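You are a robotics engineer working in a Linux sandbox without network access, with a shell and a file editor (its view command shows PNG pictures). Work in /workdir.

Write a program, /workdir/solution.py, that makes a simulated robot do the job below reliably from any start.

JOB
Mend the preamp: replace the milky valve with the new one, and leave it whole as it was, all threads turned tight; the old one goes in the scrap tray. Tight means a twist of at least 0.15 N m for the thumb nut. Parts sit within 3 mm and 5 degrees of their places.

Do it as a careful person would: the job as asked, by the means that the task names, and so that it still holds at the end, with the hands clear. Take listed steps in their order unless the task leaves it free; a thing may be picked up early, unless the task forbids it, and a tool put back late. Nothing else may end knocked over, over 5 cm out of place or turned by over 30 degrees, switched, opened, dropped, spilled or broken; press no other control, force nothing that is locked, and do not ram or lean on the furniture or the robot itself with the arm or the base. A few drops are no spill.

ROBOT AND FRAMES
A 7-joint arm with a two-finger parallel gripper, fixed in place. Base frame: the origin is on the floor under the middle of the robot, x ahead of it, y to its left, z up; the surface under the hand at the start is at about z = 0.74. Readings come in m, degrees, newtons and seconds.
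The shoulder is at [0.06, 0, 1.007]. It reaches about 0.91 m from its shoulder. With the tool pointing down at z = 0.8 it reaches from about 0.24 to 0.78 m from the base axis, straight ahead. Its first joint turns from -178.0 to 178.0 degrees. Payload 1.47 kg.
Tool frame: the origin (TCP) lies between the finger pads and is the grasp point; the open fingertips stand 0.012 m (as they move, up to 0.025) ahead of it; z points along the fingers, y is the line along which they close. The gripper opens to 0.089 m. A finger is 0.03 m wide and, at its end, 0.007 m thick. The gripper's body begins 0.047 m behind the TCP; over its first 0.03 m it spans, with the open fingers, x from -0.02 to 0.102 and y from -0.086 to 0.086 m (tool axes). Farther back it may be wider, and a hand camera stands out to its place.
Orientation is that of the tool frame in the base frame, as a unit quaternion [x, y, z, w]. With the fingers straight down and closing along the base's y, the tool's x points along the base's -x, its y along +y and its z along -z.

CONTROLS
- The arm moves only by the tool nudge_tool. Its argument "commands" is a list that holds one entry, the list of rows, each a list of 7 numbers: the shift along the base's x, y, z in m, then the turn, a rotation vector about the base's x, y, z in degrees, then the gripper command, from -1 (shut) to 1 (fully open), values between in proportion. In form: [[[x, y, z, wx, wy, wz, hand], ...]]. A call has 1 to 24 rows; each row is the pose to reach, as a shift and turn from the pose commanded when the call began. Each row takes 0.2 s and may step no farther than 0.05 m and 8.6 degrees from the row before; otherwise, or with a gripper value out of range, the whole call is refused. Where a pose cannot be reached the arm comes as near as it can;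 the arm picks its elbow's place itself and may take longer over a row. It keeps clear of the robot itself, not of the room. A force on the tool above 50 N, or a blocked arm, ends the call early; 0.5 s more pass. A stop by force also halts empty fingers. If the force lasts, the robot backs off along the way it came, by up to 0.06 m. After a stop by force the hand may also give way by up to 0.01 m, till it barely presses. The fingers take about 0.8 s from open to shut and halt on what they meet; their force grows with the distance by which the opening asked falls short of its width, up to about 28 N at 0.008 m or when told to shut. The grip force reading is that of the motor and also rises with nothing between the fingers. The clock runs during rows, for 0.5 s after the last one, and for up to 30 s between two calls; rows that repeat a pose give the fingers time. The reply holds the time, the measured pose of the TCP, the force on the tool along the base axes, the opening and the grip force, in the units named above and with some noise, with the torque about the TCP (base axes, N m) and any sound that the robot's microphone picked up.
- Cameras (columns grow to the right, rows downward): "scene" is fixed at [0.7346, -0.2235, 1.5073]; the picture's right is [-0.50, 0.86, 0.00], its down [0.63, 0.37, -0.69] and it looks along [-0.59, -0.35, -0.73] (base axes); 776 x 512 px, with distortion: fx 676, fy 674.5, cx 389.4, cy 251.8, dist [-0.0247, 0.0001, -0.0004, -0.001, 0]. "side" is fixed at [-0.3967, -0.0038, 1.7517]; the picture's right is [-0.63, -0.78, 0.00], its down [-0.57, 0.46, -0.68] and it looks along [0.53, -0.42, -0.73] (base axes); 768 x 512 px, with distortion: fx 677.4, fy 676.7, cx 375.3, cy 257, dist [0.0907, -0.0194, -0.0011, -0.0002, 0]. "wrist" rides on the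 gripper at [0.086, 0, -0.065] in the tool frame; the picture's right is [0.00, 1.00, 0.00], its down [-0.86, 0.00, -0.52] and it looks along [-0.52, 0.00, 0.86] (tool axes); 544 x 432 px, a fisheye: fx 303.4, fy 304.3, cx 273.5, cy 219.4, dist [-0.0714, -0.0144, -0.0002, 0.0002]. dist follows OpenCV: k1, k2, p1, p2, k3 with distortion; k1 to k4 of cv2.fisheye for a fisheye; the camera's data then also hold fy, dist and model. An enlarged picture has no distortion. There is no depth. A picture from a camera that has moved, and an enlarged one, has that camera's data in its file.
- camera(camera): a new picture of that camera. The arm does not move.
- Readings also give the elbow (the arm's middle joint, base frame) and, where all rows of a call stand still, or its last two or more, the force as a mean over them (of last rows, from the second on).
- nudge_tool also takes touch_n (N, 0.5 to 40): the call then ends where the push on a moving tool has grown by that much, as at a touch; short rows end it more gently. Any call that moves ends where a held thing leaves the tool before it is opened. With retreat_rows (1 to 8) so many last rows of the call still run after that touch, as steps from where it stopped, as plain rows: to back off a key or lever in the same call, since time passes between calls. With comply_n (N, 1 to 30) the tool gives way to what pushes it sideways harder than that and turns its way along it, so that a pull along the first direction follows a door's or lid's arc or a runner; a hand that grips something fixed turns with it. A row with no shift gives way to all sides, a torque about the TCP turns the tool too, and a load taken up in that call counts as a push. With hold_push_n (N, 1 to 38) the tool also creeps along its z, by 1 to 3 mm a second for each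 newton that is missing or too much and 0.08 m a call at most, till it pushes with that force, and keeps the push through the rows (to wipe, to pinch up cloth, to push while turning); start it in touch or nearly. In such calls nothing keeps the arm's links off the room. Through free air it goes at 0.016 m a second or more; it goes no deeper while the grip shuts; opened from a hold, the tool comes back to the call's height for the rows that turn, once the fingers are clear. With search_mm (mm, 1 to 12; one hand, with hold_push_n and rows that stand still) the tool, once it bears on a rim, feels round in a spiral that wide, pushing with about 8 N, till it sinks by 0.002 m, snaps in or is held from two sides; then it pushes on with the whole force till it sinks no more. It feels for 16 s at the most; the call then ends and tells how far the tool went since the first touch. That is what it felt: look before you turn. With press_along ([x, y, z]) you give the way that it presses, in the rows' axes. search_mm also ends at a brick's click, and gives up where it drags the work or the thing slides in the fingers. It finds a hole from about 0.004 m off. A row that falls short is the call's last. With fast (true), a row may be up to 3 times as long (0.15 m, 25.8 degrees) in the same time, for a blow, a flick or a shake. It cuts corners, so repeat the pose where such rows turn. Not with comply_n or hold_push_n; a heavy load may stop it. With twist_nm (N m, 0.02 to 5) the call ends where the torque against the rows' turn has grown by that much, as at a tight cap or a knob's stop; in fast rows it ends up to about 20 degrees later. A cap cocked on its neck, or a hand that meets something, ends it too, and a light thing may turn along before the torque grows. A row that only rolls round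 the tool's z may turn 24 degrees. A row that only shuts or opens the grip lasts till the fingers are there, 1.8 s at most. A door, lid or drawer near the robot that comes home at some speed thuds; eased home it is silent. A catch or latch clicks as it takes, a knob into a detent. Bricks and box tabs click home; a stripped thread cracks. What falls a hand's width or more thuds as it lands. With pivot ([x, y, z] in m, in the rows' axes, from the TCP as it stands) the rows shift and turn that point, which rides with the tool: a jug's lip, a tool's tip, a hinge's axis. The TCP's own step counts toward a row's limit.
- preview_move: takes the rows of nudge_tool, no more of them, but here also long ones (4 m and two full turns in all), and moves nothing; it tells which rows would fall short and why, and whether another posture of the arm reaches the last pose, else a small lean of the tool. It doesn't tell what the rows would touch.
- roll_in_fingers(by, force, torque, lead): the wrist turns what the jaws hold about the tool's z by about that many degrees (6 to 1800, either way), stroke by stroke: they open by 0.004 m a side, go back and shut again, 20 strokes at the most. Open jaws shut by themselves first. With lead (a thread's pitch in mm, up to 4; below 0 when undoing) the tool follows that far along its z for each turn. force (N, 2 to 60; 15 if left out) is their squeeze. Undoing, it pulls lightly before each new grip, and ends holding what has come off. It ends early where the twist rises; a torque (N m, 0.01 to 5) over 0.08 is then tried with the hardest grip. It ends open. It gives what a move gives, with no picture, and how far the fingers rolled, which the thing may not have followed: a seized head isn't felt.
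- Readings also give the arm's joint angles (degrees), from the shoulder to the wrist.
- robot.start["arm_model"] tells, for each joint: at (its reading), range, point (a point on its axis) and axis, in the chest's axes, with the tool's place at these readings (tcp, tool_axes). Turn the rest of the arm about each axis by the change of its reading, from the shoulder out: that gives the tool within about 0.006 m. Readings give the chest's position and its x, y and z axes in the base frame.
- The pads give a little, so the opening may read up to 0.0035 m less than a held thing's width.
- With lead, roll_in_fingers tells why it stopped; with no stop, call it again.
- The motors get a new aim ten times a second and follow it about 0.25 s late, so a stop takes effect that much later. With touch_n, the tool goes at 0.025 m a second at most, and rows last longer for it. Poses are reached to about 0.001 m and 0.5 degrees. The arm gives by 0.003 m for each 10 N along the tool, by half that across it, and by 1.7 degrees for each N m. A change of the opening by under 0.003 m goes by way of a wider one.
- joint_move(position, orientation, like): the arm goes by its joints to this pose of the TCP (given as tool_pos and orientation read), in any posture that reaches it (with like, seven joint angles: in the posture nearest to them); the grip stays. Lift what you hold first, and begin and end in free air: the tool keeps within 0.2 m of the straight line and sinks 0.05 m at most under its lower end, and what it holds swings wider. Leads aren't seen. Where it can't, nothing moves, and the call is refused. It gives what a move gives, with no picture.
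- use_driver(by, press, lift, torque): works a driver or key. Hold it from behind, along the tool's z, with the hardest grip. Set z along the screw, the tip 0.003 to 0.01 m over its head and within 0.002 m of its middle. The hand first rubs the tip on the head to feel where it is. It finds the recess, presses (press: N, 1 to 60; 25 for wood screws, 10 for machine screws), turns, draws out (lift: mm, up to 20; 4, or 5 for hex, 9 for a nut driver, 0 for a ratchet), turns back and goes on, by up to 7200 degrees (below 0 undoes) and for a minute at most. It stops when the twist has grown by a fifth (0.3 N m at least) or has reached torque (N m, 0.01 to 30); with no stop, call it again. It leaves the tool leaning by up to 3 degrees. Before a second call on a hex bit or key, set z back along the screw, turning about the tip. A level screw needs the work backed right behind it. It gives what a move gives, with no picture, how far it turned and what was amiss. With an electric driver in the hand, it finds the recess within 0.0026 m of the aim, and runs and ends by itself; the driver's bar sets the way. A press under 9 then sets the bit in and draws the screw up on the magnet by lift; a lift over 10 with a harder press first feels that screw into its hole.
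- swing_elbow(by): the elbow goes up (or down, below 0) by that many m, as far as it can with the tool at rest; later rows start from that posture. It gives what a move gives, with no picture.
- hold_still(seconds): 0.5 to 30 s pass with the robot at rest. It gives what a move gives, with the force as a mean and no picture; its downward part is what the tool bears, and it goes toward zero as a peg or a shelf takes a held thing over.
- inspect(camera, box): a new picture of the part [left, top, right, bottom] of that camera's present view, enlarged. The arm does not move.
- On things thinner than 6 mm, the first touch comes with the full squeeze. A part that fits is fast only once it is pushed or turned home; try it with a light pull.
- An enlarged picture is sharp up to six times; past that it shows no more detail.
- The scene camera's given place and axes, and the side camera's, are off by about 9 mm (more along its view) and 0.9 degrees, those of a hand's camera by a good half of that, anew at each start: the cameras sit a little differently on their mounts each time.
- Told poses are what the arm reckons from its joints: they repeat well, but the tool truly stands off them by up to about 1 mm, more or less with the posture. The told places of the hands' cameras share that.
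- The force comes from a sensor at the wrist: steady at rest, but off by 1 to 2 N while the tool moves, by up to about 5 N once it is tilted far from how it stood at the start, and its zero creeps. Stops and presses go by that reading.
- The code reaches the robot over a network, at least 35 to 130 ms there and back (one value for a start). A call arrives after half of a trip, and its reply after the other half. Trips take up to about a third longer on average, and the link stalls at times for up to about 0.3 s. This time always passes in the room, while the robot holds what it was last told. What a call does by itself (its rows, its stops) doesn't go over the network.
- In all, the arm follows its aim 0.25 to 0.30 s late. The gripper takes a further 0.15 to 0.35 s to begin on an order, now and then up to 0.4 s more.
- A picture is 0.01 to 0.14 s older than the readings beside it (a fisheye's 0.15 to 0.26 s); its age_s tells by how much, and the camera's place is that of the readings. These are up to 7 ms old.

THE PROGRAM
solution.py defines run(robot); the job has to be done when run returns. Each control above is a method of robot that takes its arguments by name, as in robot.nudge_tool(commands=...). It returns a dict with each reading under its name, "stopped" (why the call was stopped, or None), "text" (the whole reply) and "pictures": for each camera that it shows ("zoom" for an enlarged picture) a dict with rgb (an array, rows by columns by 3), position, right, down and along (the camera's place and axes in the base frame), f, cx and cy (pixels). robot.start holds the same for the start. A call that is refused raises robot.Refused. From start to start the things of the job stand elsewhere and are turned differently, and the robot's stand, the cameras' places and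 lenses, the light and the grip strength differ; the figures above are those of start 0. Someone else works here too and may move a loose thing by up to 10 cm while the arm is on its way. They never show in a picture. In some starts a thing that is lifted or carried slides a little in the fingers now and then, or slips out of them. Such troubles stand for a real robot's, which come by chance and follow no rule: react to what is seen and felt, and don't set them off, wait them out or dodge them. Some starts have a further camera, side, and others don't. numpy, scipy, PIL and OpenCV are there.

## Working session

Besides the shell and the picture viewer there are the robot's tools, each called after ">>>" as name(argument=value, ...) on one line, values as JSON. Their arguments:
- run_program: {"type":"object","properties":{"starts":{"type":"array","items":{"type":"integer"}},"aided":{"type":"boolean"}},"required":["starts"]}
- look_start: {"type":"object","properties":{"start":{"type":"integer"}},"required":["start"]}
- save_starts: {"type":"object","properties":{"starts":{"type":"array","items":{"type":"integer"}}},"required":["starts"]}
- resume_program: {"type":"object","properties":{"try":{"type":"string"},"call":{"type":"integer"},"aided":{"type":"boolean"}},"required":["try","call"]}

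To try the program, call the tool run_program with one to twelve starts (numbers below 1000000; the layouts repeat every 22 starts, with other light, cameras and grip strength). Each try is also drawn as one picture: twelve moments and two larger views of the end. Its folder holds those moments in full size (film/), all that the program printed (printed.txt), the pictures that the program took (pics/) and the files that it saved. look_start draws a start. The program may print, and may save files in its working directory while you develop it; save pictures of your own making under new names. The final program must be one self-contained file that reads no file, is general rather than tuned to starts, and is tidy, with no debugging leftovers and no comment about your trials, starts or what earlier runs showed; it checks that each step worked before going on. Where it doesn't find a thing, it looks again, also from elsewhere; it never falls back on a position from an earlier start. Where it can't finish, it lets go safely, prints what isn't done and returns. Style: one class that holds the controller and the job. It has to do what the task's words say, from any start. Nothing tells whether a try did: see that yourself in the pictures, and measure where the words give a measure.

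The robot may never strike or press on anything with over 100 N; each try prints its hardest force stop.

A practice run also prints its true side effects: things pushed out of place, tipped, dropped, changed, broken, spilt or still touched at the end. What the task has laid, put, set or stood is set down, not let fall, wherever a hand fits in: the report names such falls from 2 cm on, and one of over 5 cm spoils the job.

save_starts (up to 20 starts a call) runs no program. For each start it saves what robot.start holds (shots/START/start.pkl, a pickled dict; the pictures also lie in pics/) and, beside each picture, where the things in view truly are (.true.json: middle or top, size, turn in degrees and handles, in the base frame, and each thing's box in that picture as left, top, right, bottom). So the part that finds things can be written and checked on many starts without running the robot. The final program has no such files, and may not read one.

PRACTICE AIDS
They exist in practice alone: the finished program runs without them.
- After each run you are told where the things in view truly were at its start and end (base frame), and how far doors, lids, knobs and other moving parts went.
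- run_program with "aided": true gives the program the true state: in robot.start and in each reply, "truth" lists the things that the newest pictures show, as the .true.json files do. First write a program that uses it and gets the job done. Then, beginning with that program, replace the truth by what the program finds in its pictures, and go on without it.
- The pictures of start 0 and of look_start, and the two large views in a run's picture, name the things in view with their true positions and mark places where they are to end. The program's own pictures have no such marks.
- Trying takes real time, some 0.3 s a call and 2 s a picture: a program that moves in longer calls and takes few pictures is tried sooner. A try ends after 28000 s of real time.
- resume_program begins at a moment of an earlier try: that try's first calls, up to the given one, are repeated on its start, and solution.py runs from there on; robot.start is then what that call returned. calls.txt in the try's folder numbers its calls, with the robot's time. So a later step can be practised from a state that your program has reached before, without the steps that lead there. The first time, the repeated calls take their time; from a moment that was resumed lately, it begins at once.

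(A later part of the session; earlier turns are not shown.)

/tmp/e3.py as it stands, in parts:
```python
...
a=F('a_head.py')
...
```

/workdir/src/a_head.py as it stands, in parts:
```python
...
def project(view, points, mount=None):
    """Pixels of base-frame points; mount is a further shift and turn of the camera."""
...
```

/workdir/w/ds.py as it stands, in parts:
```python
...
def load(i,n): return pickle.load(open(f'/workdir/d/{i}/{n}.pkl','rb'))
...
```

>>> run_program(starts=[44,45,46,47,48,49,50,51,52,53,54,55], aided=true)

```text
start 44: the program ran to its end; ended at 916 s after 560 calls; force stops 0; side effects: guard nut on the floor; picture: runs/023_start44/film.png
truly, at the start (base frame, m): valve guard middle [0.195, -0.506, 0.859], turned -180.0 degrees; thumb nut middle [0.263, -0.506, 0.892], turned -180.0 degrees; thumb nut middle [0.127, -0.506, 0.892], turned -180.0 degrees; valve middle [0.221, -0.506, 0.828], turned -180.0 degrees; new valve middle [0.077, -0.345, 0.782], turned 108.0 degrees; milky valve middle [0.169, -0.506, 0.828], turned -180.0 degrees; scrap tray top [0.385, -0.537, 0.744], turned -167.0 degrees
truly, at the end (base frame, m): valve guard middle [0.196, -0.506, 0.859], turned 180.0 degrees; thumb nut middle [0.263, -0.506, 0.892], turned 75.0 degrees; thumb nut middle [0.376, -0.09, 0.008], turned -140.0 degrees; valve middle [0.221, -0.506, 0.828], turned -180.0 degrees; new valve middle [0.169, -0.506, 0.828], turned -180.0 degrees; milky valve middle [0.383, -0.533, 0.759], turned 5.0 degrees; scrap tray top [0.386, -0.54, 0.744], turned -167.0 degrees; pop shield middle [-0.13, -0.535, 0.869], turned -130.0 degrees; preamp gain knob middle [0.131, -0.463, 0.764], turned to -140.0 degrees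 (shut -140.0, open 140.0); valve preamp middle [0.195, -0.53, 0.817], turned -180.0 degrees; valve holder middle [-0.007, -0.445, 0.751], turned -149.0 degrees
truly, parts that move: red power switch turns from -14 (shut) to 14 (open) degrees: -14 at the start, -14 to -14 on the way, -14 at the end; preamp gain knob turns from -140 (shut) to 140 (open) degrees: -140 at the start, -140 to -140 on the way, -140 at the end; desktop synth cutoff knob turns from -140 (shut) to 140 (open) degrees: 75 at the start, 75 to 75 on the way, 75 at the end; desktop synth volume knob turns from -140 (shut) to 140 (open) degrees: -60 at the start, -60 to -60 on the way, -60 at the end
Setback: the right nut slipped out of the fingers.
Setback: the guard slipped out of the fingers.
Setback: the guard slipped out of the fingers.
Setback: there is no room to grip the right nut.
Setback: there is no room to grip the right nut.
Setback: there is no room to grip the right nut.
Setback: there is no room to grip the right nut.
Setback: there is no room to grip the right nut.
Setback: there is no room to grip the right nut.
Setback: there is no room to grip the right nut.
Not done: refit and tighten the right nut.
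clock 915.7 real 1315 looks 134

start 45: the program ran to its end; ended at 807 s after 478 calls; force stops 0; side effects: none; picture: runs/023_start45/film.png
truly, at the start (base frame, m): valve guard middle [0.566, -0.291, 0.859], turned -135.0 degrees; thumb nut middle [0.614, -0.243, 0.892], turned -135.0 degrees; thumb nut middle [0.518, -0.339, 0.892], turned -135.0 degrees; valve middle [0.585, -0.272, 0.828], turned -135.0 degrees; new valve middle [0.43, -0.33, 0.755], turned 158.0 degrees; milky valve middle [0.548, -0.309, 0.828], turned -135.0 degrees; scrap tray top [0.716, -0.174, 0.744], turned -162.0 degrees
truly, at the end (base frame, m): valve guard middle [0.566, -0.291, 0.859], turned -135.0 degrees; thumb nut middle [0.614, -0.242, 0.892], turned -76.0 degrees; thumb nut middle [0.518, -0.339, 0.892], turned 44.0 degrees; valve middle [0.584, -0.272, 0.828], turned -135.0 degrees; new valve middle [0.548, -0.309, 0.828], turned -134.0 degrees; milky valve middle [0.717, -0.169, 0.759], turned 9.0 degrees; scrap tray top [0.717, -0.174, 0.744], turned -162.0 degrees; pop shield middle [0.357, -0.541, 0.869], turned -85.0 degrees; valve preamp middle [0.583, -0.307, 0.817], turned -135.0 degrees; preamp gain knob middle [0.491, -0.306, 0.764], turned to -140.0 degrees (shut -140.0, open 140.0); valve holder middle [0.431, -0.234, 0.751], turned -112.0 degrees
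truly, parts that move: red power switch turns from -14 (shut) to 14 (open) degrees: -14 at the start, -14 to -14 on the way, -14 at the end; desktop synth cutoff knob turns from -140 (shut) to 140 (open) degrees: 75 at the start, 75 to 75 on the way, 75 at the end; preamp gain knob turns from -140 (shut) to 140 (open) degrees: -140 at the start, -140 to -140 on the way, -140 at the end; desktop synth volume knob turns from -140 (shut) to 140 (open) degrees: -60 at the start, -60 to -60 on the way, -60 at the end
Setback: the guard slipped out of the fingers.
Setback: the new valve slipped out of the fingers.
The preamp is mended.
clock 806.6 real 1262 looks 80

start 46: the program ran to its end; ended at 837 s after 505 calls; force stops 0; side effects: none; picture: runs/023_start46/film.png
truly, at the start (base frame, m): valve guard middle [0.566, -0.291, 0.859], turned -135.0 degrees; thumb nut middle [0.614, -0.243, 0.892], turned -135.0 degrees; thumb nut middle [0.518, -0.339, 0.892], turned -135.0 degrees; valve middle [0.585, -0.272, 0.828], turned -135.0 degrees; new valve middle [0.384, -0.203, 0.782], turned 132.0 degrees; milky valve middle [0.548, -0.309, 0.828], turned -135.0 degrees; scrap tray top [0.672, -0.127, 0.744], turned -125.0 degrees; pop shield middle [0.357, -0.541, 0.869], turned -85.0 degrees; stand stem middle [0.272, -0.499, 0.78], turned -135.0 degrees; valve holder middle [0.411, -0.411, 0.751], turned -145.0 degrees
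truly, at the end (base frame, m): valve guard middle [0.566, -0.292, 0.859], turned -135.0 degrees; thumb nut middle [0.614, -0.242, 0.892], turned -118.0 degrees; thumb nut middle [0.518, -0.339, 0.892], turned 69.0 degrees; valve middle [0.584, -0.272, 0.828], turned -135.0 degrees; new valve middle [0.548, -0.309, 0.828], turned -135.0 degrees; milky valve middle [0.67, -0.129, 0.759], turned -126.0 degrees; scrap tray top [0.672, -0.127, 0.744], turned -125.0 degrees; pop shield middle [0.357, -0.541, 0.869], turned -85.0 degrees; valve preamp middle [0.583, -0.308, 0.817], turned -135.0 degrees; preamp gain knob middle [0.491, -0.306, 0.764], turned to -140.0 degrees (shut -140.0, open 140.0); valve holder middle [0.411, -0.411, 0.751], turned -145.0 degrees
truly, parts that move: preamp gain knob turns from -140 (shut) to 140 (open) degrees: -140 at the start, -140 to -140 on the way, -140 at the end; red power switch turns from -14 (shut) to 14 (open) degrees: -14 at the start, -14 to -14 on the way, -14 at the end; desktop synth cutoff knob turns from -140 (shut) to 140 (open) degrees: 75 at the start, 75 to 75 on the way, 75 at the end; desktop synth volume knob turns from -140 (shut) to 140 (open) degrees: -60 at the start, -60 to -60 on the way, -60 at the end
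Setback: the left nut slipped out of the fingers.
Setback: the old valve slipped out of the fingers.
Setback: the guard slipped out of the fingers.
Setback: the left nut slipped out of the fingers.
The preamp is mended.
clock 836.6 real 1335 looks 95

start 47: the program ran to its end; ended at 766 s after 466 calls; force stops 0; side effects: valve blown was dropped, not set down; picture: runs/023_start47/film.png
truly, at the start (base frame, m): valve guard middle [0.566, -0.291, 0.859], turned -135.0 degrees; thumb nut middle [0.614, -0.243, 0.892], turned -135.0 degrees; thumb nut middle [0.518, -0.339, 0.892], turned -135.0 degrees; valve middle [0.585, -0.272, 0.828], turned -135.0 degrees; new valve middle [0.435, -0.285, 0.782], turned 124.0 degrees; milky valve middle [0.548, -0.309, 0.828], turned -135.0 degrees; scrap tray top [0.725, -0.18, 0.744], turned -137.0 degrees; pop shield middle [0.357, -0.541, 0.869], turned -85.0 degrees; preamp gain knob middle [0.491, -0.306, 0.764], turned to -140.0 degrees (shut -140.0, open 140.0); valve preamp middle [0.583, -0.308, 0.817], turned -135.0 degrees; stand stem middle [0.272, -0.499, 0.78], turned -135.0 degrees; valve holder middle [0.509, -0.486, 0.751], turned -161.0 degrees; shield holder middle [0.357, -0.541, 0.752], turned -85.0 degrees; stand base middle [0.22, -0.614, 0.758], turned -135.0 degrees
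truly, at the end (base frame, m): valve guard middle [0.497, -0.05, 0.764], turned -120.0 degrees; thumb nut middle [0.596, -0.093, 0.748], turned -60.0 degrees; thumb nut middle [0.501, -0.433, 0.748], turned 33.0 degrees; valve middle [0.585, -0.272, 0.828], turned -135.0 degrees; new valve middle [0.435, -0.285, 0.782], turned 124.0 degrees; milky valve middle [0.508, -0.266, 0.779], turned -129.0 degrees; scrap tray top [0.725, -0.18, 0.744], turned -137.0 degrees; pop shield middle [0.357, -0.541, 0.869], turned -85.0 degrees; preamp gain knob middle [0.491, -0.306, 0.764], turned to -140.0 degrees (shut -140.0, open 140.0); valve preamp middle [0.583, -0.308, 0.817], turned -135.0 degrees; valve holder middle [0.509, -0.486, 0.751], turned -161.0 degrees
truly, parts that move: preamp gain knob turns from -140 (shut) to 140 (open) degrees: -140 at the start, -140 to -140 on the way, -140 at the end; red power switch turns from -14 (shut) to 14 (open) degrees: -14 at the start, -14 to -14 on the way, -14 at the end; desktop synth cutoff knob turns from -140 (shut) to 140 (open) degrees: 75 at the start, 75 to 75 on the way, 75 at the end; desktop synth volume knob turns from -140 (shut) to 140 (open) degrees: -60 at the start, -60 to -60 on the way, -60 at the end
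Setback: the right nut slipped out of the fingers.
Setback: the old valve slipped out of the fingers.
Setback: the old valve is not where it was thought to be.
Setback: the old valve is not where it was thought to be.
Setback: the old valve is not where it was thought to be.
Setback: the old valve is not where it was thought to be.
Setback: the old valve is not where it was thought to be.
Setback: the old valve is not where it was thought to be.
Setback: the old valve is not where it was thought to be.
Setback: the old valve is not where it was thought to be.
Not done: put the milky valve in the scrap tray; fit the new valve; refit the guard; refit and tighten the left nut; refit and tighten the right nut.
clock 766.2 real 1088 looks 127

start 48: the program ran to its end; ended at 774 s after 463 calls; force stops 0; side effects: none; picture: runs/023_start48/film.png
truly, at the start (base frame, m): valve guard middle [0.556, 0.145, 0.859], turned -90.0 degrees; thumb nut middle [0.556, 0.213, 0.892], turned -90.0 degrees; thumb nut middle [0.556, 0.077, 0.892], turned -90.0 degrees; valve middle [0.556, 0.171, 0.828], turned -90.0 degrees; new valve middle [0.425, 0.303, 0.782], turned 48.0 degrees; milky valve middle [0.556, 0.119, 0.828], turned -90.0 degrees; scrap tray top [0.675, 0.328, 0.744], turned -97.0 degrees; pop shield middle [0.585, -0.18, 0.869], turned -40.0 degrees; stand stem middle [0.495, -0.21, 0.78], turned -90.0 degrees; shield holder middle [0.585, -0.18, 0.752], turned -40.0 degrees; stand base middle [0.54, -0.328, 0.758], turned -90.0 degrees; preamp gain knob middle [0.513, 0.081, 0.764], turned to -140.0 degrees (shut -140.0, open 140.0); valve holder middle [0.654, -0.053, 0.751], turned -72.0 degrees
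truly, at the end (base frame, m): valve guard middle [0.397, -0.155, 0.764], turned -75.0 degrees; thumb nut middle [0.396, 0.125, 0.748], turned -29.0 degrees; thumb nut middle [0.457, -0.032, 0.748], turned -14.0 degrees; valve middle [0.556, 0.171, 0.828], turned -90.0 degrees; new valve middle [0.425, 0.303, 0.782], turned 48.0 degrees; milky valve middle [0.613, 0.122, 0.8], turned 100.0 degrees; scrap tray top [0.675, 0.328, 0.744], turned -97.0 degrees; pop shield middle [0.585, -0.18, 0.869], turned -40.0 degrees; valve preamp middle [0.58, 0.145, 0.817], turned -90.0 degrees; valve holder middle [0.654, -0.053, 0.751], turned -72.0 degrees; preamp gain knob middle [0.513, 0.081, 0.764], turned to -140.0 degrees (shut -140.0, open 140.0)
truly, parts that move: preamp gain knob turns from -140 (shut) to 140 (open) degrees: -140 at the start, -140 to -140 on the way, -140 at the end; red power switch turns from -14 (shut) to 14 (open) degrees: -14 at the start, -14 to -14 on the way, -14 at the end; desktop synth cutoff knob turns from -140 (shut) to 140 (open) degrees: 75 at the start, 75 to 75 on the way, 75 at the end; desktop synth volume knob turns from -140 (shut) to 140 (open) degrees: -60 at the start, -60 to -60 on the way, -60 at the end
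Setback: the right nut slipped out of the fingers.
Setback: the old valve slipped out of the fingers.
Setback: the old valve is not where it was thought to be.
Setback: the old valve is not where it was thought to be.
Setback: the old valve is not where it was thought to be.
Setback: the old valve is not where it was thought to be.
Setback: the old valve is not where it was thought to be.
Setback: the old valve is not where it was thought to be.
Setback: the old valve is not where it was thought to be.
Setback: the old valve is not where it was thought to be.
Not done: put the milky valve in the scrap tray; fit the new valve; refit the guard; refit and tighten the left nut; refit and tighten the right nut.
clock 774.4 real 1148 looks 127

start 49: the program ran to its end; ended at 793 s after 468 calls; force stops 3, the hardest at 60 N; side effects: valve blown was dropped, not set down; picture: runs/023_start49/film.png
truly, at the start (base frame, m): valve guard middle [0.245, -0.556, 0.859], turned -180.0 degrees; thumb nut middle [0.313, -0.556, 0.892], turned -180.0 degrees; thumb nut middle [0.177, -0.556, 0.892], turned -180.0 degrees; valve middle [0.271, -0.556, 0.828], turned -180.0 degrees; new valve middle [0.149, -0.383, 0.782], turned -61.0 degrees; milky valve middle [0.219, -0.556, 0.828], turned -180.0 degrees; scrap tray top [0.433, -0.566, 0.744], turned 168.0 degrees
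truly, at the end (base frame, m): valve guard middle [0.465, -0.335, 0.764], turned -135.0 degrees; thumb nut middle [0.325, -0.416, 0.748], turned -119.0 degrees; thumb nut middle [-0.167, -0.285, 0.748], turned -140.0 degrees; valve middle [0.271, -0.556, 0.828], turned 180.0 degrees; new valve middle [0.149, -0.383, 0.782], turned -61.0 degrees; milky valve middle [0.231, -0.557, 0.841], turned -172.0 degrees; scrap tray top [0.433, -0.566, 0.744], turned 168.0 degrees; pop shield middle [-0.08, -0.585, 0.869], turned -130.0 degrees; stand stem middle [-0.11, -0.495, 0.78], turned 180.0 degrees; shield holder middle [-0.08, -0.585, 0.752], turned -130.0 degrees; valve holder middle [0.027, -0.538, 0.751], turned 161.0 degrees; stand base middle [-0.228, -0.54, 0.758], turned -180.0 degrees
truly, parts that move: red power switch turns from -14 (shut) to 14 (open) degrees: -14 at the start, -14 to -14 on the way, -14 at the end; desktop synth cutoff knob turns from -140 (shut) to 140 (open) degrees: 75 at the start, 75 to 75 on the way, 75 at the end; preamp gain knob turns from -140 (shut) to 140 (open) degrees: -140 at the start, -140 to -140 on the way, -140 at the end; desktop synth volume knob turns from -140 (shut) to 140 (open) degrees: -60 at the start, -60 to -60 on the way, -60 at the end
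Setback: the right nut slipped out of the fingers.
Setback: the old valve slipped out of the fingers.
Setback: the old valve is not where it was thought to be.
Setback: the old valve is not where it was thought to be.
Setback: the old valve is not where it was thought to be.
Setback: the old valve is not where it was thought to be.
Setback: the old valve is not where it was thought to be.
Setback: the arm met something.
Setback: the arm met something.
Setback: the arm met something.
Not done: put the milky valve in the scrap tray; fit the new valve; refit the guard; refit and tighten the left nut; refit and tighten the right nut.
clock 792.5 real 1111 looks 125

start 50: the program ran to its end; ended at 762 s after 459 calls; force stops 0; side effects: valve blown was dropped, not set down; picture: runs/023_start50/film.png
truly, at the start (base frame, m): valve guard middle [0.602, -0.326, 0.859], turned -135.0 degrees; thumb nut middle [0.65, -0.278, 0.892], turned -135.0 degrees; thumb nut middle [0.554, -0.374, 0.892], turned -135.0 degrees; valve middle [0.62, -0.308, 0.828], turned -135.0 degrees; new valve middle [0.298, -0.354, 0.755], turned -104.0 degrees; milky valve middle [0.583, -0.344, 0.828], turned -135.0 degrees; scrap tray top [0.739, -0.216, 0.744], turned -137.0 degrees
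truly, at the end (base frame, m): valve guard middle [0.559, -0.143, 0.764], turned -120.0 degrees; thumb nut middle [0.655, -0.201, 0.752], turned -179.0 degrees; thumb nut middle [0.447, -0.254, 0.748], turned -64.0 degrees; valve middle [0.62, -0.308, 0.828], turned -135.0 degrees; new valve middle [0.298, -0.354, 0.755], turned -104.0 degrees; milky valve middle [0.75, -0.393, 0.756], turned -69.0 degrees; scrap tray top [0.741, -0.217, 0.744], turned -137.0 degrees; preamp gain knob middle [0.526, -0.341, 0.764], turned to -140.0 degrees (shut -140.0, open 140.0); valve preamp middle [0.618, -0.343, 0.817], turned -135.0 degrees; pop shield middle [0.392, -0.576, 0.869], turned -85.0 degrees; valve holder middle [0.395, -0.371, 0.751], turned -100.0 degrees
truly, parts that move: red power switch turns from -14 (shut) to 14 (open) degrees: -14 at the start, -14 to -14 on the way, -14 at the end; preamp gain knob turns from -140 (shut) to 140 (open) degrees: -140 at the start, -140 to -140 on the way, -140 at the end; desktop synth cutoff knob turns from -140 (shut) to 140 (open) degrees: 75 at the start, 75 to 75 on the way, 75 at the end
Setback: the left nut slipped out of the fingers.
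Setback: the old valve slipped out of the fingers.
Setback: there is no room to grip the old valve.
Setback: there is no room to grip the old valve.
Setback: there is no room to grip the old valve.
Setback: there is no room to grip the old valve.
Setback: there is no room to grip the old valve.
Setback: there is no room to grip the old valve.
Setback: there is no room to grip the old valve.
Setback: there is no room to grip the old valve.
Not done: put the milky valve in the scrap tray; fit the new valve; refit the guard; refit and tighten the left nut; refit and tighten the right nut.
clock 762.2 real 1089 looks 127

start 51: the program ran to its end; ended at 754 s after 445 calls; force stops 0; side effects: valve blown was dropped, not set down; picture: runs/023_start51/film.png
truly, at the start (base frame, m): valve guard middle [0.637, -0.291, 0.859], turned -135.0 degrees; thumb nut middle [0.685, -0.243, 0.892], turned -135.0 degrees; thumb nut middle [0.589, -0.339, 0.892], turned -135.0 degrees; valve middle [0.655, -0.272, 0.828], turned -135.0 degrees; new valve middle [0.503, -0.407, 0.782], turned -35.0 degrees; milky valve middle [0.619, -0.309, 0.828], turned -135.0 degrees; scrap tray top [0.729, -0.137, 0.744], turned -144.0 degrees
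truly, at the end (base frame, m): valve guard middle [0.501, -0.114, 0.764], turned -123.0 degrees; thumb nut middle [0.538, -0.163, 0.748], turned -74.0 degrees; thumb nut middle [0.411, -0.206, 0.748], turned -90.0 degrees; valve middle [0.655, -0.272, 0.828], turned -135.0 degrees; new valve middle [0.503, -0.407, 0.782], turned -35.0 degrees; milky valve middle [0.891, 0.064, 0.756], turned 7.0 degrees; scrap tray top [0.729, -0.137, 0.744], turned -144.0 degrees
truly, parts that move: preamp gain knob turns from -140 (shut) to 140 (open) degrees: -140 at the start, -140 to -140 on the way, -140 at the end; red power switch turns from -14 (shut) to 14 (open) degrees: -14 at the start, -14 to -14 on the way, -14 at the end; desktop synth cutoff knob turns from -140 (shut) to 140 (open) degrees: 75 at the start, 75 to 75 on the way, 75 at the end
Setback: the guard slipped out of the fingers.
Setback: the old valve slipped out of the fingers.
Setback: there is no room to grip the old valve.
Setback: there is no room to grip the old valve.
Setback: there is no room to grip the old valve.
Setback: there is no room to grip the old valve.
Setback: there is no room to grip the old valve.
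Setback: there is no room to grip the old valve.
Setback: there is no room to grip the old valve.
Setback: there is no room to grip the old valve.
Not done: put the milky valve in the scrap tray; fit the new valve; refit the guard; refit and tighten the left nut; refit and tighten the right nut.
clock 753.9 real 1091 looks 127

start 52: the program ran to its end; ended at 543 s after 316 calls; force stops 0; side effects: none; picture: runs/023_start52/film.png
truly, at the start (base frame, m): valve guard middle [0.556, 0.095, 0.859], turned -90.0 degrees; thumb nut middle [0.556, 0.163, 0.892], turned -90.0 degrees; thumb nut middle [0.556, 0.027, 0.892], turned -90.0 degrees; valve middle [0.556, 0.121, 0.828], turned -90.0 degrees; new valve middle [0.507, -0.129, 0.782], turned -11.0 degrees; milky valve middle [0.556, 0.069, 0.828], turned -90.0 degrees; scrap tray top [0.615, 0.29, 0.744], turned -74.0 degrees; pop shield middle [0.585, -0.23, 0.869], turned -40.0 degrees; stand stem middle [0.495, -0.26, 0.78], turned -90.0 degrees; stand base middle [0.54, -0.378, 0.758], turned -90.0 degrees; shield holder middle [0.585, -0.23, 0.752], turned -40.0 degrees; valve holder middle [0.418, 0.033, 0.751], turned -90.0 degrees; preamp gain knob middle [0.513, 0.031, 0.764], turned to -140.0 degrees (shut -140.0, open 140.0)
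truly, at the end (base frame, m): valve guard middle [0.556, 0.095, 0.859], turned -90.0 degrees; thumb nut middle [0.429, 0.241, 0.752], turned 82.0 degrees; thumb nut middle [0.556, 0.027, 0.892], turned -90.0 degrees; valve middle [0.556, 0.121, 0.828], turned -90.0 degrees; new valve middle [0.507, -0.129, 0.782], turned -11.0 degrees; milky valve middle [0.556, 0.069, 0.828], turned -90.0 degrees; scrap tray top [0.615, 0.29, 0.744], turned -74.0 degrees; pop shield middle [0.585, -0.23, 0.869], turned -40.0 degrees; valve preamp middle [0.58, 0.095, 0.817], turned -90.0 degrees; preamp gain knob middle [0.513, 0.031, 0.764], turned to -140.0 degrees (shut -140.0, open 140.0); valve holder middle [0.418, 0.033, 0.751], turned -90.0 degrees
truly, parts that move: preamp gain knob turns from -140 (shut) to 140 (open) degrees: -140 at the start, -140 to -140 on the way, -140 at the end; red power switch turns from -14 (shut) to 14 (open) degrees: -14 at the start, -14 to -14 on the way, -14 at the end; desktop synth cutoff knob turns from -140 (shut) to 140 (open) degrees: 75 at the start, 75 to 75 on the way, 75 at the end; desktop synth volume knob turns from -140 (shut) to 140 (open) degrees: -60 at the start, -60 to -60 on the way, -60 at the end
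Setback: the left nut slipped out of the fingers.
Setback: the preamp is not where it was.
Setback: the preamp is not where it was.
Setback: the preamp is not where it was.
Setback: the preamp is not where it was.
Setback: the preamp is not where it was.
Setback: the preamp is not where it was.
Setback: the preamp is not where it was.
Setback: the preamp is not where it was.
Setback: the preamp is not where it was.
Not done: take off the right nut; take off the guard; find the milky valve; put the milky valve in the scrap tray; fit the new valve; refit the guard; refit and tighten the left nut; refit and tighten the right nut.
clock 543.3 real 765 looks 104

start 53: the program ran to its end; ended at 809 s after 483 calls; force stops 0; side effects: valve guard on the floor; valve blown was dropped, not set down; picture: runs/023_start53/film.png
truly, at the start (base frame, m): valve guard middle [0.538, 0.39, 0.859], turned -45.0 degrees; thumb nut middle [0.49, 0.438, 0.892], turned -45.0 degrees; thumb nut middle [0.586, 0.342, 0.892], turned -45.0 degrees; valve middle [0.52, 0.408, 0.828], turned -45.0 degrees; new valve middle [0.649, 0.277, 0.782], turned 76.0 degrees; milky valve middle [0.556, 0.371, 0.828], turned -45.0 degrees; scrap tray top [0.434, 0.578, 0.744], turned -59.0 degrees; preamp gain knob middle [0.553, 0.314, 0.764], turned to -140.0 degrees (shut -140.0, open 140.0); valve holder middle [0.551, 0.253, 0.751], turned -49.0 degrees; valve preamp middle [0.555, 0.407, 0.817], turned -45.0 degrees
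truly, at the end (base frame, m): valve guard middle [0.282, 0.205, 0.024], turned 81.0 degrees; thumb nut middle [0.354, 0.404, 0.748], turned 36.0 degrees; thumb nut middle [0.438, 0.262, 0.748], turned 24.0 degrees; valve middle [0.52, 0.408, 0.828], turned -45.0 degrees; new valve middle [0.649, 0.277, 0.782], turned 76.0 degrees; milky valve middle [0.586, 0.388, 0.8], turned -166.0 degrees; scrap tray top [0.434, 0.578, 0.744], turned -59.0 degrees; pop shield middle [0.788, 0.18, 0.869], turned 5.0 degrees; preamp gain knob middle [0.553, 0.314, 0.764], turned to -140.0 degrees (shut -140.0, open 140.0); valve holder middle [0.551, 0.253, 0.751], turned -49.0 degrees; valve preamp middle [0.555, 0.407, 0.817], turned -45.0 degrees
truly, parts that move: preamp gain knob turns from -140 (shut) to 140 (open) degrees: -140 at the start, -140 to -140 on the way, -140 at the end; red power switch turns from -14 (shut) to 14 (open) degrees: -14 at the start, -14 to -14 on the way, -14 at the end; desktop synth cutoff knob turns from -140 (shut) to 140 (open) degrees: 75 at the start, 75 to 75 on the way, 75 at the end; desktop synth volume knob turns from -140 (shut) to 140 (open) degrees: -60 at the start, -60 to -60 on the way, -60 at the end
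Setback: the right nut slipped out of the fingers.
Setback: the guard slipped out of the fingers.
Setback: the old valve slipped out of the fingers.
Setback: the old valve is not where it was thought to be.
Setback: the old valve is not where it was thought to be.
Setback: the old valve is not where it was thought to be.
Setback: the old valve is not where it was thought to be.
Setback: the old valve is not where it was thought to be.
Setback: the old valve is not where it was thought to be.
Setback: the old valve is not where it was thought to be.
Not done: put the milky valve in the scrap tray; fit the new valve; refit the guard; refit and tighten the left nut; refit and tighten the right nut.
clock 809.2 real 1151 looks 125

start 54: the program ran to its end; ended at 744 s after 451 calls; force stops 0; side effects: valve blown was dropped, not set down; picture: runs/023_start54/film.png
truly, at the start (base frame, m): valve guard middle [0.566, -0.291, 0.859], turned -135.0 degrees; thumb nut middle [0.614, -0.243, 0.892], turned -135.0 degrees; thumb nut middle [0.518, -0.339, 0.892], turned -135.0 degrees; valve middle [0.585, -0.272, 0.828], turned -135.0 degrees; new valve middle [0.668, -0.443, 0.782], turned -96.0 degrees; milky valve middle [0.548, -0.309, 0.828], turned -135.0 degrees; scrap tray top [0.745, -0.171, 0.744], turned -133.0 degrees; pop shield middle [0.357, -0.541, 0.869], turned -85.0 degrees; stand stem middle [0.272, -0.499, 0.78], turned -135.0 degrees; valve holder middle [0.431, -0.413, 0.751], turned -118.0 degrees; preamp gain knob middle [0.491, -0.306, 0.764], turned to -140.0 degrees (shut -140.0, open 140.0)
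truly, at the end (base frame, m): valve guard middle [0.439, -0.191, 0.764], turned -121.0 degrees; thumb nut middle [0.608, -0.106, 0.748], turned -75.0 degrees; thumb nut middle [0.309, -0.359, 0.748], turned -153.0 degrees; valve middle [0.579, -0.27, 0.828], turned -141.0 degrees; new valve middle [0.702, -0.407, 0.756], turned -49.0 degrees; milky valve middle [0.678, -0.382, 0.756], turned 127.0 degrees; scrap tray top [0.745, -0.171, 0.744], turned -133.0 degrees; pop shield middle [0.357, -0.541, 0.869], turned -85.0 degrees; valve preamp middle [0.574, -0.305, 0.817], turned -141.0 degrees; preamp gain knob middle [0.482, -0.294, 0.764], turned to -140.0 degrees (shut -140.0, open 140.0); valve holder middle [0.431, -0.413, 0.751], turned -118.0 degrees
truly, parts that move: preamp gain knob turns from -140 (shut) to 140 (open) degrees: -140 at the start, -140 to -140 on the way, -140 at the end; red power switch turns from -14 (shut) to 14 (open) degrees: -14 at the start, -14 to -14 on the way, -14 at the end; desktop synth cutoff knob turns from -140 (shut) to 140 (open) degrees: 75 at the start, 75 to 75 on the way, 75 at the end; desktop synth volume knob turns from -140 (shut) to 140 (open) degrees: -60 at the start, -60 to -60 on the way, -60 at the end
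Setback: the right nut slipped out of the fingers.
Setback: the old valve slipped out of the fingers.
Setback: the old valve is not where it was thought to be.
Setback: the preamp cannot be made out.
Setback: the old valve is not where it was thought to be.
Setback: there is no room to grip the old valve.
Setback: there is no room to grip the old valve.
Setback: there is no room to grip the old valve.
Setback: there is no room to grip the old valve.
Setback: there is no room to grip the old valve.
Not done: put the milky valve in the scrap tray; fit the new valve; refit the guard; refit and tighten the left nut; refit and tighten the right nut.
clock 743.6 real 1085 looks 130

start 55: the program ran to its end; ended at 916 s after 550 calls; force stops 0; side effects: none; picture: runs/023_start55/film.png
truly, at the start (base frame, m): valve guard middle [0.531, -0.397, 0.859], turned -135.0 degrees; thumb nut middle [0.579, -0.349, 0.892], turned -135.0 degrees; thumb nut middle [0.483, -0.445, 0.892], turned -135.0 degrees; valve middle [0.549, -0.378, 0.828], turned -135.0 degrees; new valve middle [0.365, -0.575, 0.782], turned -67.0 degrees; milky valve middle [0.513, -0.415, 0.828], turned -135.0 degrees; scrap tray top [0.609, -0.229, 0.744], turned -130.0 degrees; scrap tray middle [0.609, -0.229, 0.754], turned -130.0 degrees
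truly, at the end (base frame, m): valve guard middle [0.307, -0.352, 0.764], turned -151.0 degrees; thumb nut middle [0.433, -0.269, 0.748], turned -64.0 degrees; thumb nut middle [0.495, -0.272, 0.752], turned -165.0 degrees; valve middle [0.549, -0.378, 0.828], turned -135.0 degrees; new valve middle [0.513, -0.415, 0.828], turned -136.0 degrees; milky valve middle [0.613, -0.231, 0.76], turned -138.0 degrees; scrap tray top [0.609, -0.228, 0.744], turned -130.0 degrees; pop shield middle [0.322, -0.647, 0.869], turned -85.0 degrees; preamp gain knob middle [0.455, -0.412, 0.764], turned to -140.0 degrees (shut -140.0, open 140.0); valve preamp middle [0.548, -0.414, 0.817], turned -135.0 degrees; valve holder middle [0.346, -0.415, 0.751], turned -146.0 degrees
truly, parts that move: red power switch turns from -14 (shut) to 14 (open) degrees: -14 at the start, -14 to -14 on the way, -14 at the end; desktop synth cutoff knob turns from -140 (shut) to 140 (open) degrees: 75 at the start, 75 to 75 on the way, 75 at the end; preamp gain knob turns from -140 (shut) to 140 (open) degrees: -140 at the start, -140 to -140 on the way, -140 at the end; desktop synth volume knob turns from -140 (shut) to 140 (open) degrees: -60 at the start, -60 to -60 on the way, -60 at the end
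Setback: the left nut slipped out of the fingers.
Setback: the right nut slipped out of the fingers.
Setback: the guard slipped out of the fingers.
Setback: the new valve slipped out of the fingers.
Setback: there is no room to grip the new valve.
Setback: there is no room to grip the guard.
Setback: there is no room to grip the guard.
Setback: there is no room to grip the guard.
Setback: there is no room to grip the guard.
Setback: there is no room to grip the guard.
Not done: refit the guard; refit and tighten the left nut; refit and tighten the right nut.
clock 915.5 real 1309 looks 140
```

```bash
cd /workdir; for d in $(ls -d runs/023_start* | sort -V); do echo "## $(basename $d)"; grep -E 'DROP|force on the tool (rose|was|went)|blocked' $d/log.txt | cut -c1-200; done; grep -E '^ *[0-9.]+ +! ' runs/023_start49/log.txt | tail -5 | cut -c1-300; grep SETBACK runs/023_start49/log.txt | tail -4 | cut -c1-250
```

```text
## 023_start44
 279.4  DROP right nut from (52.0,-12.5,934.7) -> (-139.8,-121.5,748.0) tilt 0 (53.4,-19.8,890.0) tilt 7
 343.4  DROP guard from (-120.0,-240.0,824.0) -> (-119.0,-242.5,764.0) tilt 0
 514.0  DROP guard from (-119.4,-242.5,964.0) -> (-119.0,-241.5,764.0) tilt 0
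## 023_start45
 309.0  DROP guard from (-200.0,-200.0,824.0) -> (-198.6,-196.9,764.0) tilt 0
 443.2  DROP new valve from (143.5,-139.5,851.8) -> (160.6,-183.7,756.0) tilt 92
## 023_start46
 182.8  DROP left nut from (-100.0,-180.0,791.0) -> (-102.7,-180.2,748.0) tilt 0 (68.2,-0.4,892.0) tilt 0
 385.9  DROP old valve from (-50.1,-9.7,911.7) -> (-77.3,-78.4,756.0) tilt 92
 534.7  DROP guard from (-223.9,-180.4,964.0) -> (-224.3,-183.2,764.0) tilt 0
 625.2  DROP left nut from (-103.4,-181.1,931.0) -> (-71.5,-202.8,748.0) tilt 0 (239.5,-140.2,748.0) tilt 0
## 023_start47
 280.6  DROP right nut from (68.1,-0.6,934.5) -> (-160.5,-119.5,748.0) tilt 0 (147.0,53.9,748.0) tilt 180
 393.4  DROP old valve from (20.7,1.5,911.8) -> (24.0,-59.3,779.0) tilt 147
## 023_start48
 288.1  DROP right nut from (179.7,-99.9,898.9) -> (20.3,-159.9,748.0) tilt 0 (177.3,-98.9,748.0) tilt 0
 404.2  DROP old valve from (12.8,10.3,892.1) -> (23.3,57.1,800.0) tilt 94
## 023_start49
 285.6  DROP right nut from (260.0,-140.0,934.7) -> (-80.9,-140.0,748.0) tilt 0 (411.7,-268.9,748.0) tilt 180
 422.7  DROP old valve from (15.5,2.2,912.1) -> (12.7,2.5,841.0) tilt 0
## 023_start50
 184.3  DROP left nut from (-120.0,-140.0,934.4) -> (-125.9,-50.5,752.0) tilt 90 (67.8,0.6,892.0) tilt 0
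 392.8  DROP old valve from (-19.6,11.2,912.1) -> (-57.6,152.5,756.0) tilt 92
## 023_start51
 316.9  DROP guard from (-42.0,-228.6,968.2) -> (-29.0,-222.2,764.0) tilt 0
 400.8  DROP old valve from (-28.1,-5.0,911.5) -> (-430.9,-72.9,756.0) tilt 92
## 023_start52
 185.8  DROP left nut from (-119.7,-120.5,898.9) -> (-146.4,-127.7,752.0) tilt 90 (67.5,-0.5,892.0) tilt 0
## 023_start53
 399.0  DROP guard from (-40.0,-239.9,968.6) -> (-49.4,-311.7,24.0) tilt 180
 481.9  DROP old valve from (-30.4,24.1,892.2) -> (35.5,32.8,800.0) tilt 92
## 023_start54
 386.8  DROP old valve from (-11.0,14.0,902.1) -> (-13.7,142.8,756.0) tilt 92
## 023_start55
 187.7  DROP left nut from (-19.8,-159.7,863.2) -> (-19.9,-159.2,748.0) tilt 0 (69.3,0.6,892.0) tilt 0
 313.0  DROP right nut from (71.6,-36.6,935.1) -> (-19.9,-159.2,748.0) tilt 0 (-61.6,-113.2,752.0) tilt 90
 377.5  DROP guard from (101.8,-177.6,969.2) -> (127.9,-189.7,764.0) tilt 0
 513.8  DROP new valve from (60.4,-4.0,915.0) -> (-99.0,-75.7,756.0) tilt 92
 782.9  ! 464 {} z 0.9905 F [-0.4, -0.3, 0.0] stops so far: 2, the hardest at 60 N
 784.4  ! 465 {} z 0.9898 F [0.2, 0.0, -0.1] stops so far: 2, the hardest at 60 N
 787.9  ! 466 {} z 0.9414 F [-0.1, -0.1, 3.9] stops so far: 3, the hardest at 60 N | stopped in row 4: the force on the tool passed its limit at 60 N (the readings are from after the stop); the commanded pose is now the measured one
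 789.3  ! 467 {} z 1.1586 F [0.1, 0.2, -0.1] stops so far: 3, the hardest at 60 N
 791.4  ! 468 {} z 1.16 F [0.1, 0.0, 0.1] stops so far: 3, the hardest at 60 N
 641.7  SETBACK RuntimeError('the old valve is not where it was thought to be') ['scrap_old_valve', 'examine', 'locate', 'locate', 'require'] call 380 view 95
 688.4  SETBACK RuntimeError('the arm met something') ['scrap_old_valve', 'examine', 'face', '_travel', 'travel', 'move', 'follow', 'require'] call 408 view 105
 738.7  SETBACK RuntimeError('the arm met something') ['scrap_old_valve', 'examine', 'face', '_travel', 'travel', 'move', 'follow', 'require'] call 437 view 115
 789.3  SETBACK RuntimeError('the arm met something') ['scrap_old_valve', 'examine', 'face', '_travel', 'travel', 'move', 'follow', 'require'] call 466 view 125
```

```bash
cd /workdir && for s in 53 54; do grep -B3 -A8 -m1 'SETBACK' runs/023_start$s/log.txt | grep -E 'place|left the|chart right' | cut -c1-200; done; for s in 44 47 49 50 52 55; do echo "# $s"; grep -E 'chart.*nut|SETBACK' runs/023_start$s/log.txt | sed "s/RuntimeError//" | cut -c1-150 | head -7; done; grep -A8 -m2 'SETBACK' runs/023_start52/log.txt | tail -14 | cut -c1-200
```

```text
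 234.6  place right nut (20.0,-160.0,756.0) h 30 room 52 arm [   0.38    0.     30.83 -130.21]
 237.3  place right nut (120.0,-140.0,756.0) h 45 room 47 arm [   0.35    0.22   28.22 -130.39]
 238.8  ! 128 {} z 0.946 F [0.4, -0.8, 0.6] heard: thud | stopped in row 7: the held thing left the tool; the commanded pose is now the measured one
 272.7  chart right nut at (232.0,-132.0,748.0) lean 0.0 err (0.9,-3.2,-0.0) tilt 180 yaw 18
# 44
 247.0  SETBACK ('the right nut slipped out of the fingers') ['take_off_nut', 'park', 'bring_down', '_travel', 'travel', 'follow', '_drop_nudge', 'shi
 279.4  chart left nut at (-140.0,-120.0,748.0) lean 0.0 err (0.2,-1.5,-0.0) tilt 0 yaw -87
 279.4  chart right nut at (-336.0,116.0,748.0) lean 0.0 err (196.6,-237.2,-0.0) tilt 0 yaw -87
 307.3  SETBACK ('the guard slipped out of the fingers') ['take_off_guard', 'park', 'bring_down', '_travel', 'travel', 'move', 'follow', '_drop_nudge'
 343.4  chart left nut at (-140.0,-120.0,748.0) lean 0.0 err (0.2,-1.5,-0.0) tilt 0 yaw -87
 343.4  chart right nut at (-336.0,120.0,748.0) lean 0.0 err (196.6,-241.2,-0.0) tilt 0 yaw -87
 481.5  SETBACK ('the guard slipped out of the fingers') ['refit_guard', '_travel', 'travel', 'move', 'follow', '_drop_nudge', 'shift', '_drop_nudge',
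# 47
 246.8  SETBACK ('the right nut slipped out of the fingers') ['take_off_nut', 'park', 'bring_down', '_travel', 'travel', 'move', 'follow', '_drop_nudg
 280.6  chart left nut at (-336.0,116.0,748.0) lean 0.0 err (290.6,-42.7,-0.0) tilt 0 yaw -75
 280.6  chart right nut at (-292.0,116.0,748.0) lean 0.0 err (259.5,-73.8,-0.0) tilt 0 yaw -75
 357.4  SETBACK ('the old valve slipped out of the fingers') ['scrap_old_valve', 'lay_in_tray', '_travel', 'travel', 'follow', '_drop_nudge', 'shift',
 393.4  chart left nut at (-336.0,116.0,748.0) lean 0.0 err (290.6,-42.7,-0.0) tilt 0 yaw -75
 393.4  chart right nut at (-292.0,120.0,748.0) lean 0.0 err (262.3,-76.6,-0.0) tilt 0 yaw -75
 411.4  SETBACK ('the old valve is not where it was thought to be') ['scrap_old_valve', 'examine', 'locate', 'locate', 'require'] call 234 view 43
# 49
 251.5  SETBACK ('the right nut slipped out of the fingers') ['take_off_nut', 'park', 'bring_down', '_travel', 'travel', 'follow', '_drop_nudge', 'shi
 285.6  chart left nut at (-80.0,-140.0,748.0) lean 0.0 err (-0.9,-0.0,-0.0) tilt 0 yaw -61
 285.6  chart right nut at (408.0,-268.0,748.0) lean 0.0 err (3.7,-0.9,-0.0) tilt 180 yaw -40
 364.2  SETBACK ('the old valve slipped out of the fingers') ['scrap_old_valve', 'lay_in_tray', '_travel', 'travel', 'follow', '_drop_nudge', 'shift',
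 422.7  chart left nut at (-80.0,-140.0,748.0) lean 0.0 err (-0.7,1.1,0.0) tilt 0 yaw -61
 422.7  chart right nut at (408.0,-268.0,748.0) lean 0.0 err (3.8,0.1,0.0) tilt 180 yaw -40
 438.5  SETBACK ('the old valve is not where it was thought to be') ['scrap_old_valve', 'examine', 'locate', 'locate', 'require'] call 250 view 47
# 50
 150.9  SETBACK ('the left nut slipped out of the fingers') ['take_off_nut', 'park', 'bring_down', '_travel', 'travel', 'follow', '_drop_nudge', 'shif
 184.3  chart left nut at (-336.0,116.0,748.0) lean 0.0 err (266.4,30.5,-4.0) tilt 90 yaw 44
 357.8  SETBACK ('the old valve slipped out of the fingers') ['scrap_old_valve', 'lay_in_tray', '_travel', 'travel', 'follow', '_drop_nudge', 'shift',
 392.8  chart left nut at (-336.0,116.0,748.0) lean 0.0 err (266.4,30.5,-4.0) tilt 90 yaw 44
 392.8  chart right nut at (60.0,-160.0,748.0) lean 0.0 err (-0.9,-0.8,-0.0) tilt 0 yaw -71
 409.1  SETBACK ('there is no room to grip the old valve') ['scrap_old_valve', 'pick_up', 'choose_grasp', 'choose_grasp', 'require'] call 233 view 43
 441.8  chart left nut at (-336.0,116.0,748.0) lean 0.0 err (266.4,30.5,-4.0) tilt 90 yaw 44
# 52
 151.2  SETBACK ('the left nut slipped out of the fingers') ['take_off_nut', 'park', 'bring_down', '_travel', 'travel', 'move', 'follow', '_drop_nudge
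 185.8  chart left nut at (-336.0,116.0,748.0) lean 0.0 err (243.9,189.4,-4.0) tilt 90 yaw -172
 192.3  SETBACK ('the preamp is not where it was') ['take_off_nut', 'over_seat', 'confirm_preamp', 'require'] call 106 view 24
 229.5  chart left nut at (-336.0,116.0,748.0) lean 0.0 err (243.9,189.4,-4.0) tilt 90 yaw -172
 236.2  SETBACK ('the preamp is not where it was') ['take_off_nut', 'over_seat', 'confirm_preamp', 'require'] call 132 view 34
 272.6  chart left nut at (-336.0,120.0,748.0) lean 0.0 err (247.9,189.4,-4.0) tilt 90 yaw -172
 279.2  SETBACK ('the preamp is not where it was') ['take_off_nut', 'over_seat', 'confirm_preamp', 'require'] call 158 view 44
# 55
 154.5  SETBACK ('the left nut slipped out of the fingers') ['take_off_nut', 'park', 'bring_down', '_travel', 'travel', 'move', 'follow', '_drop_nudge
 187.7  chart left nut at (-20.0,-160.0,748.0) lean 0.0 err (-0.5,0.7,-0.0) tilt 0 yaw -71
 280.0  SETBACK ('the right nut slipped out of the fingers') ['take_off_nut', 'park', 'bring_down', '_travel', 'travel', 'follow', '_drop_nudge', 'shi
 313.0  chart left nut at (-20.0,-160.0,748.0) lean 0.0 err (-0.5,0.7,-0.0) tilt 0 yaw -71
 313.0  chart right nut at (-64.0,-116.0,748.0) lean 0.0 err (-0.3,3.7,-4.0) tilt 90 yaw 30
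 340.0  SETBACK ('the guard slipped out of the fingers') ['take_off_guard', 'park', 'bring_down', '_travel', 'travel', 'follow', '_drop_nudge', 'shift
 377.5  chart left nut at (-20.0,-160.0,748.0) lean 0.0 err (-0.5,0.7,-0.0) tilt 0 yaw -71
 185.8  chart new valve at (228.0,-48.0,782.5) lean 0.0 err (1.3,-4.5,0.5) tilt 0 yaw 11
 185.8  chart left nut at (-336.0,116.0,748.0) lean 0.0 err (243.9,189.4,-4.0) tilt 90 yaw -172
 185.8  preamp at (0.0,0.0,859.5) lean 0.0 err (0.6,-0.5,0.5) tilt 0 yaw -0 mount (-2.4,-0.9,-10.0)
 185.8  == take_off_nut right nut call 103
--
 192.3  SETBACK RuntimeError('the preamp is not where it was') ['take_off_nut', 'over_seat', 'confirm_preamp', 'require'] call 106 view 24
 192.3  == recover call 106
 229.5  fit_preamp v33 q0.69 stray 0.2
 229.5  chart tray at (-196.0,56.0,754.0) lean 0.0
 229.5  chart new valve at (220.0,-48.0,782.5) lean 0.0 err (1.3,3.5,0.5) tilt 0 yaw 11
 229.5  chart left nut at (-336.0,116.0,748.0) lean 0.0 err (243.9,189.4,-4.0) tilt 90 yaw -172
 229.5  preamp at (0.0,0.0,859.5) lean 0.0 err (0.6,-0.5,0.5) tilt 0 yaw -0 mount (-2.4,-0.9,-10.0)
 229.5  == take_off_nut right nut call 129
 236.2  fit_preamp v34 q0.79 stray 4.4
```

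```bash
cd /workdir && cat w/pm.py; ls runs/023_start52/film runs/023_start52/*.png | head -30; python - <<'E'
import sys; sys.path.insert(0,'/workdir/w')
from st import *
ims=[]
for run,name,pick in (('023_start52','thumb nut',lambda t:t['tilt']>45),('023_start47','thumb nut',lambda t:t['tilt']>145),('023_start49','thumb nut',lambda t:t['tilt']>145),('023_start47','thumb nut',lambda t:t['tilt']<5 and t['centre'][2]<.76)):
    c=[]
    for n in range(10,70):
        try: v,r,T,p=pickle.load(open(f'runs/{run}/v{n:03d}.pkl','rb'))
        except: continue
        for t in T:
            if t['name']==name and 'centre' in t and pick(t):
                u=project(v,np.array(t['centre'])); s=v['f']/np.linalg.norm(v['position']-t['centre'])
                h=int(.03*s)
                if h<u[0]<v['rgb'].shape[1]-h and h<u[1]<v['rgb'].shape[0]-h: c.append((s,n,v['rgb'][int(u[1])-h:int(u[1])+h,int(u[0])-h:int(u[0])+h]))
    c.sort(key=lambda x:-x[0]); ims.append(np.hstack([cv2.resize(x[2],(240,240),interpolation=cv2.INTER_CUBIC) for x in c[:4]]))
cv2.imwrite('/tmp/a.png',np.vstack(ims)[...,::-1])
E
```

```text
import sys,pickle,numpy as np
from PIL import Image, ImageDraw
def mont(out, ims, names, cols=3, w=None):
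    ims=[Image.fromarray(i) for i in ims]
    if w: ims=[i.resize((w,int(i.height*w/i.width)),Image.LANCZOS) for i in ims]
    W=max(i.width for i in ims);H=max(i.height for i in ims)
    m=Image.new('RGB',(W*min(cols,len(ims)),H*((len(ims)+cols-1)//cols)))
    for k,i in enumerate(ims):
        m.paste(i,((k%cols)*W,(k//cols)*H)); ImageDraw.Draw(m).text(((k%cols)*W+3,(k//cols)*H+3),names[k],fill=(255,255,0))
    m.save(out); print(m.size)
if __name__=='__main__':
    fs=sys.argv[4:]
    mont(sys.argv[1],[pickle.load(open(f,'rb'))[0]['rgb'] for f in fs],['/'.join(f.split('/')[-2:]) for f in fs],int(sys.argv[2]),int(sys.argv[3]) or None)
runs/023_start52/film.png
runs/023_start52/map013.png
runs/023_start52/map023.png
runs/023_start52/map033.png
runs/023_start52/map043.png
runs/023_start52/map053.png
runs/023_start52/map063.png
runs/023_start52/map073.png
runs/023_start52/map083.png
runs/023_start52/map093.png
runs/023_start52/map103.png

runs/023_start52/film:
00_0s.png
01_26s.png
02_52s.png
03_88s.png
04_115s.png
05_150s.png
06_177s.png
07_227s.png
08_282s.png
09_369s.png
10_457s.png
11_543s.png
```

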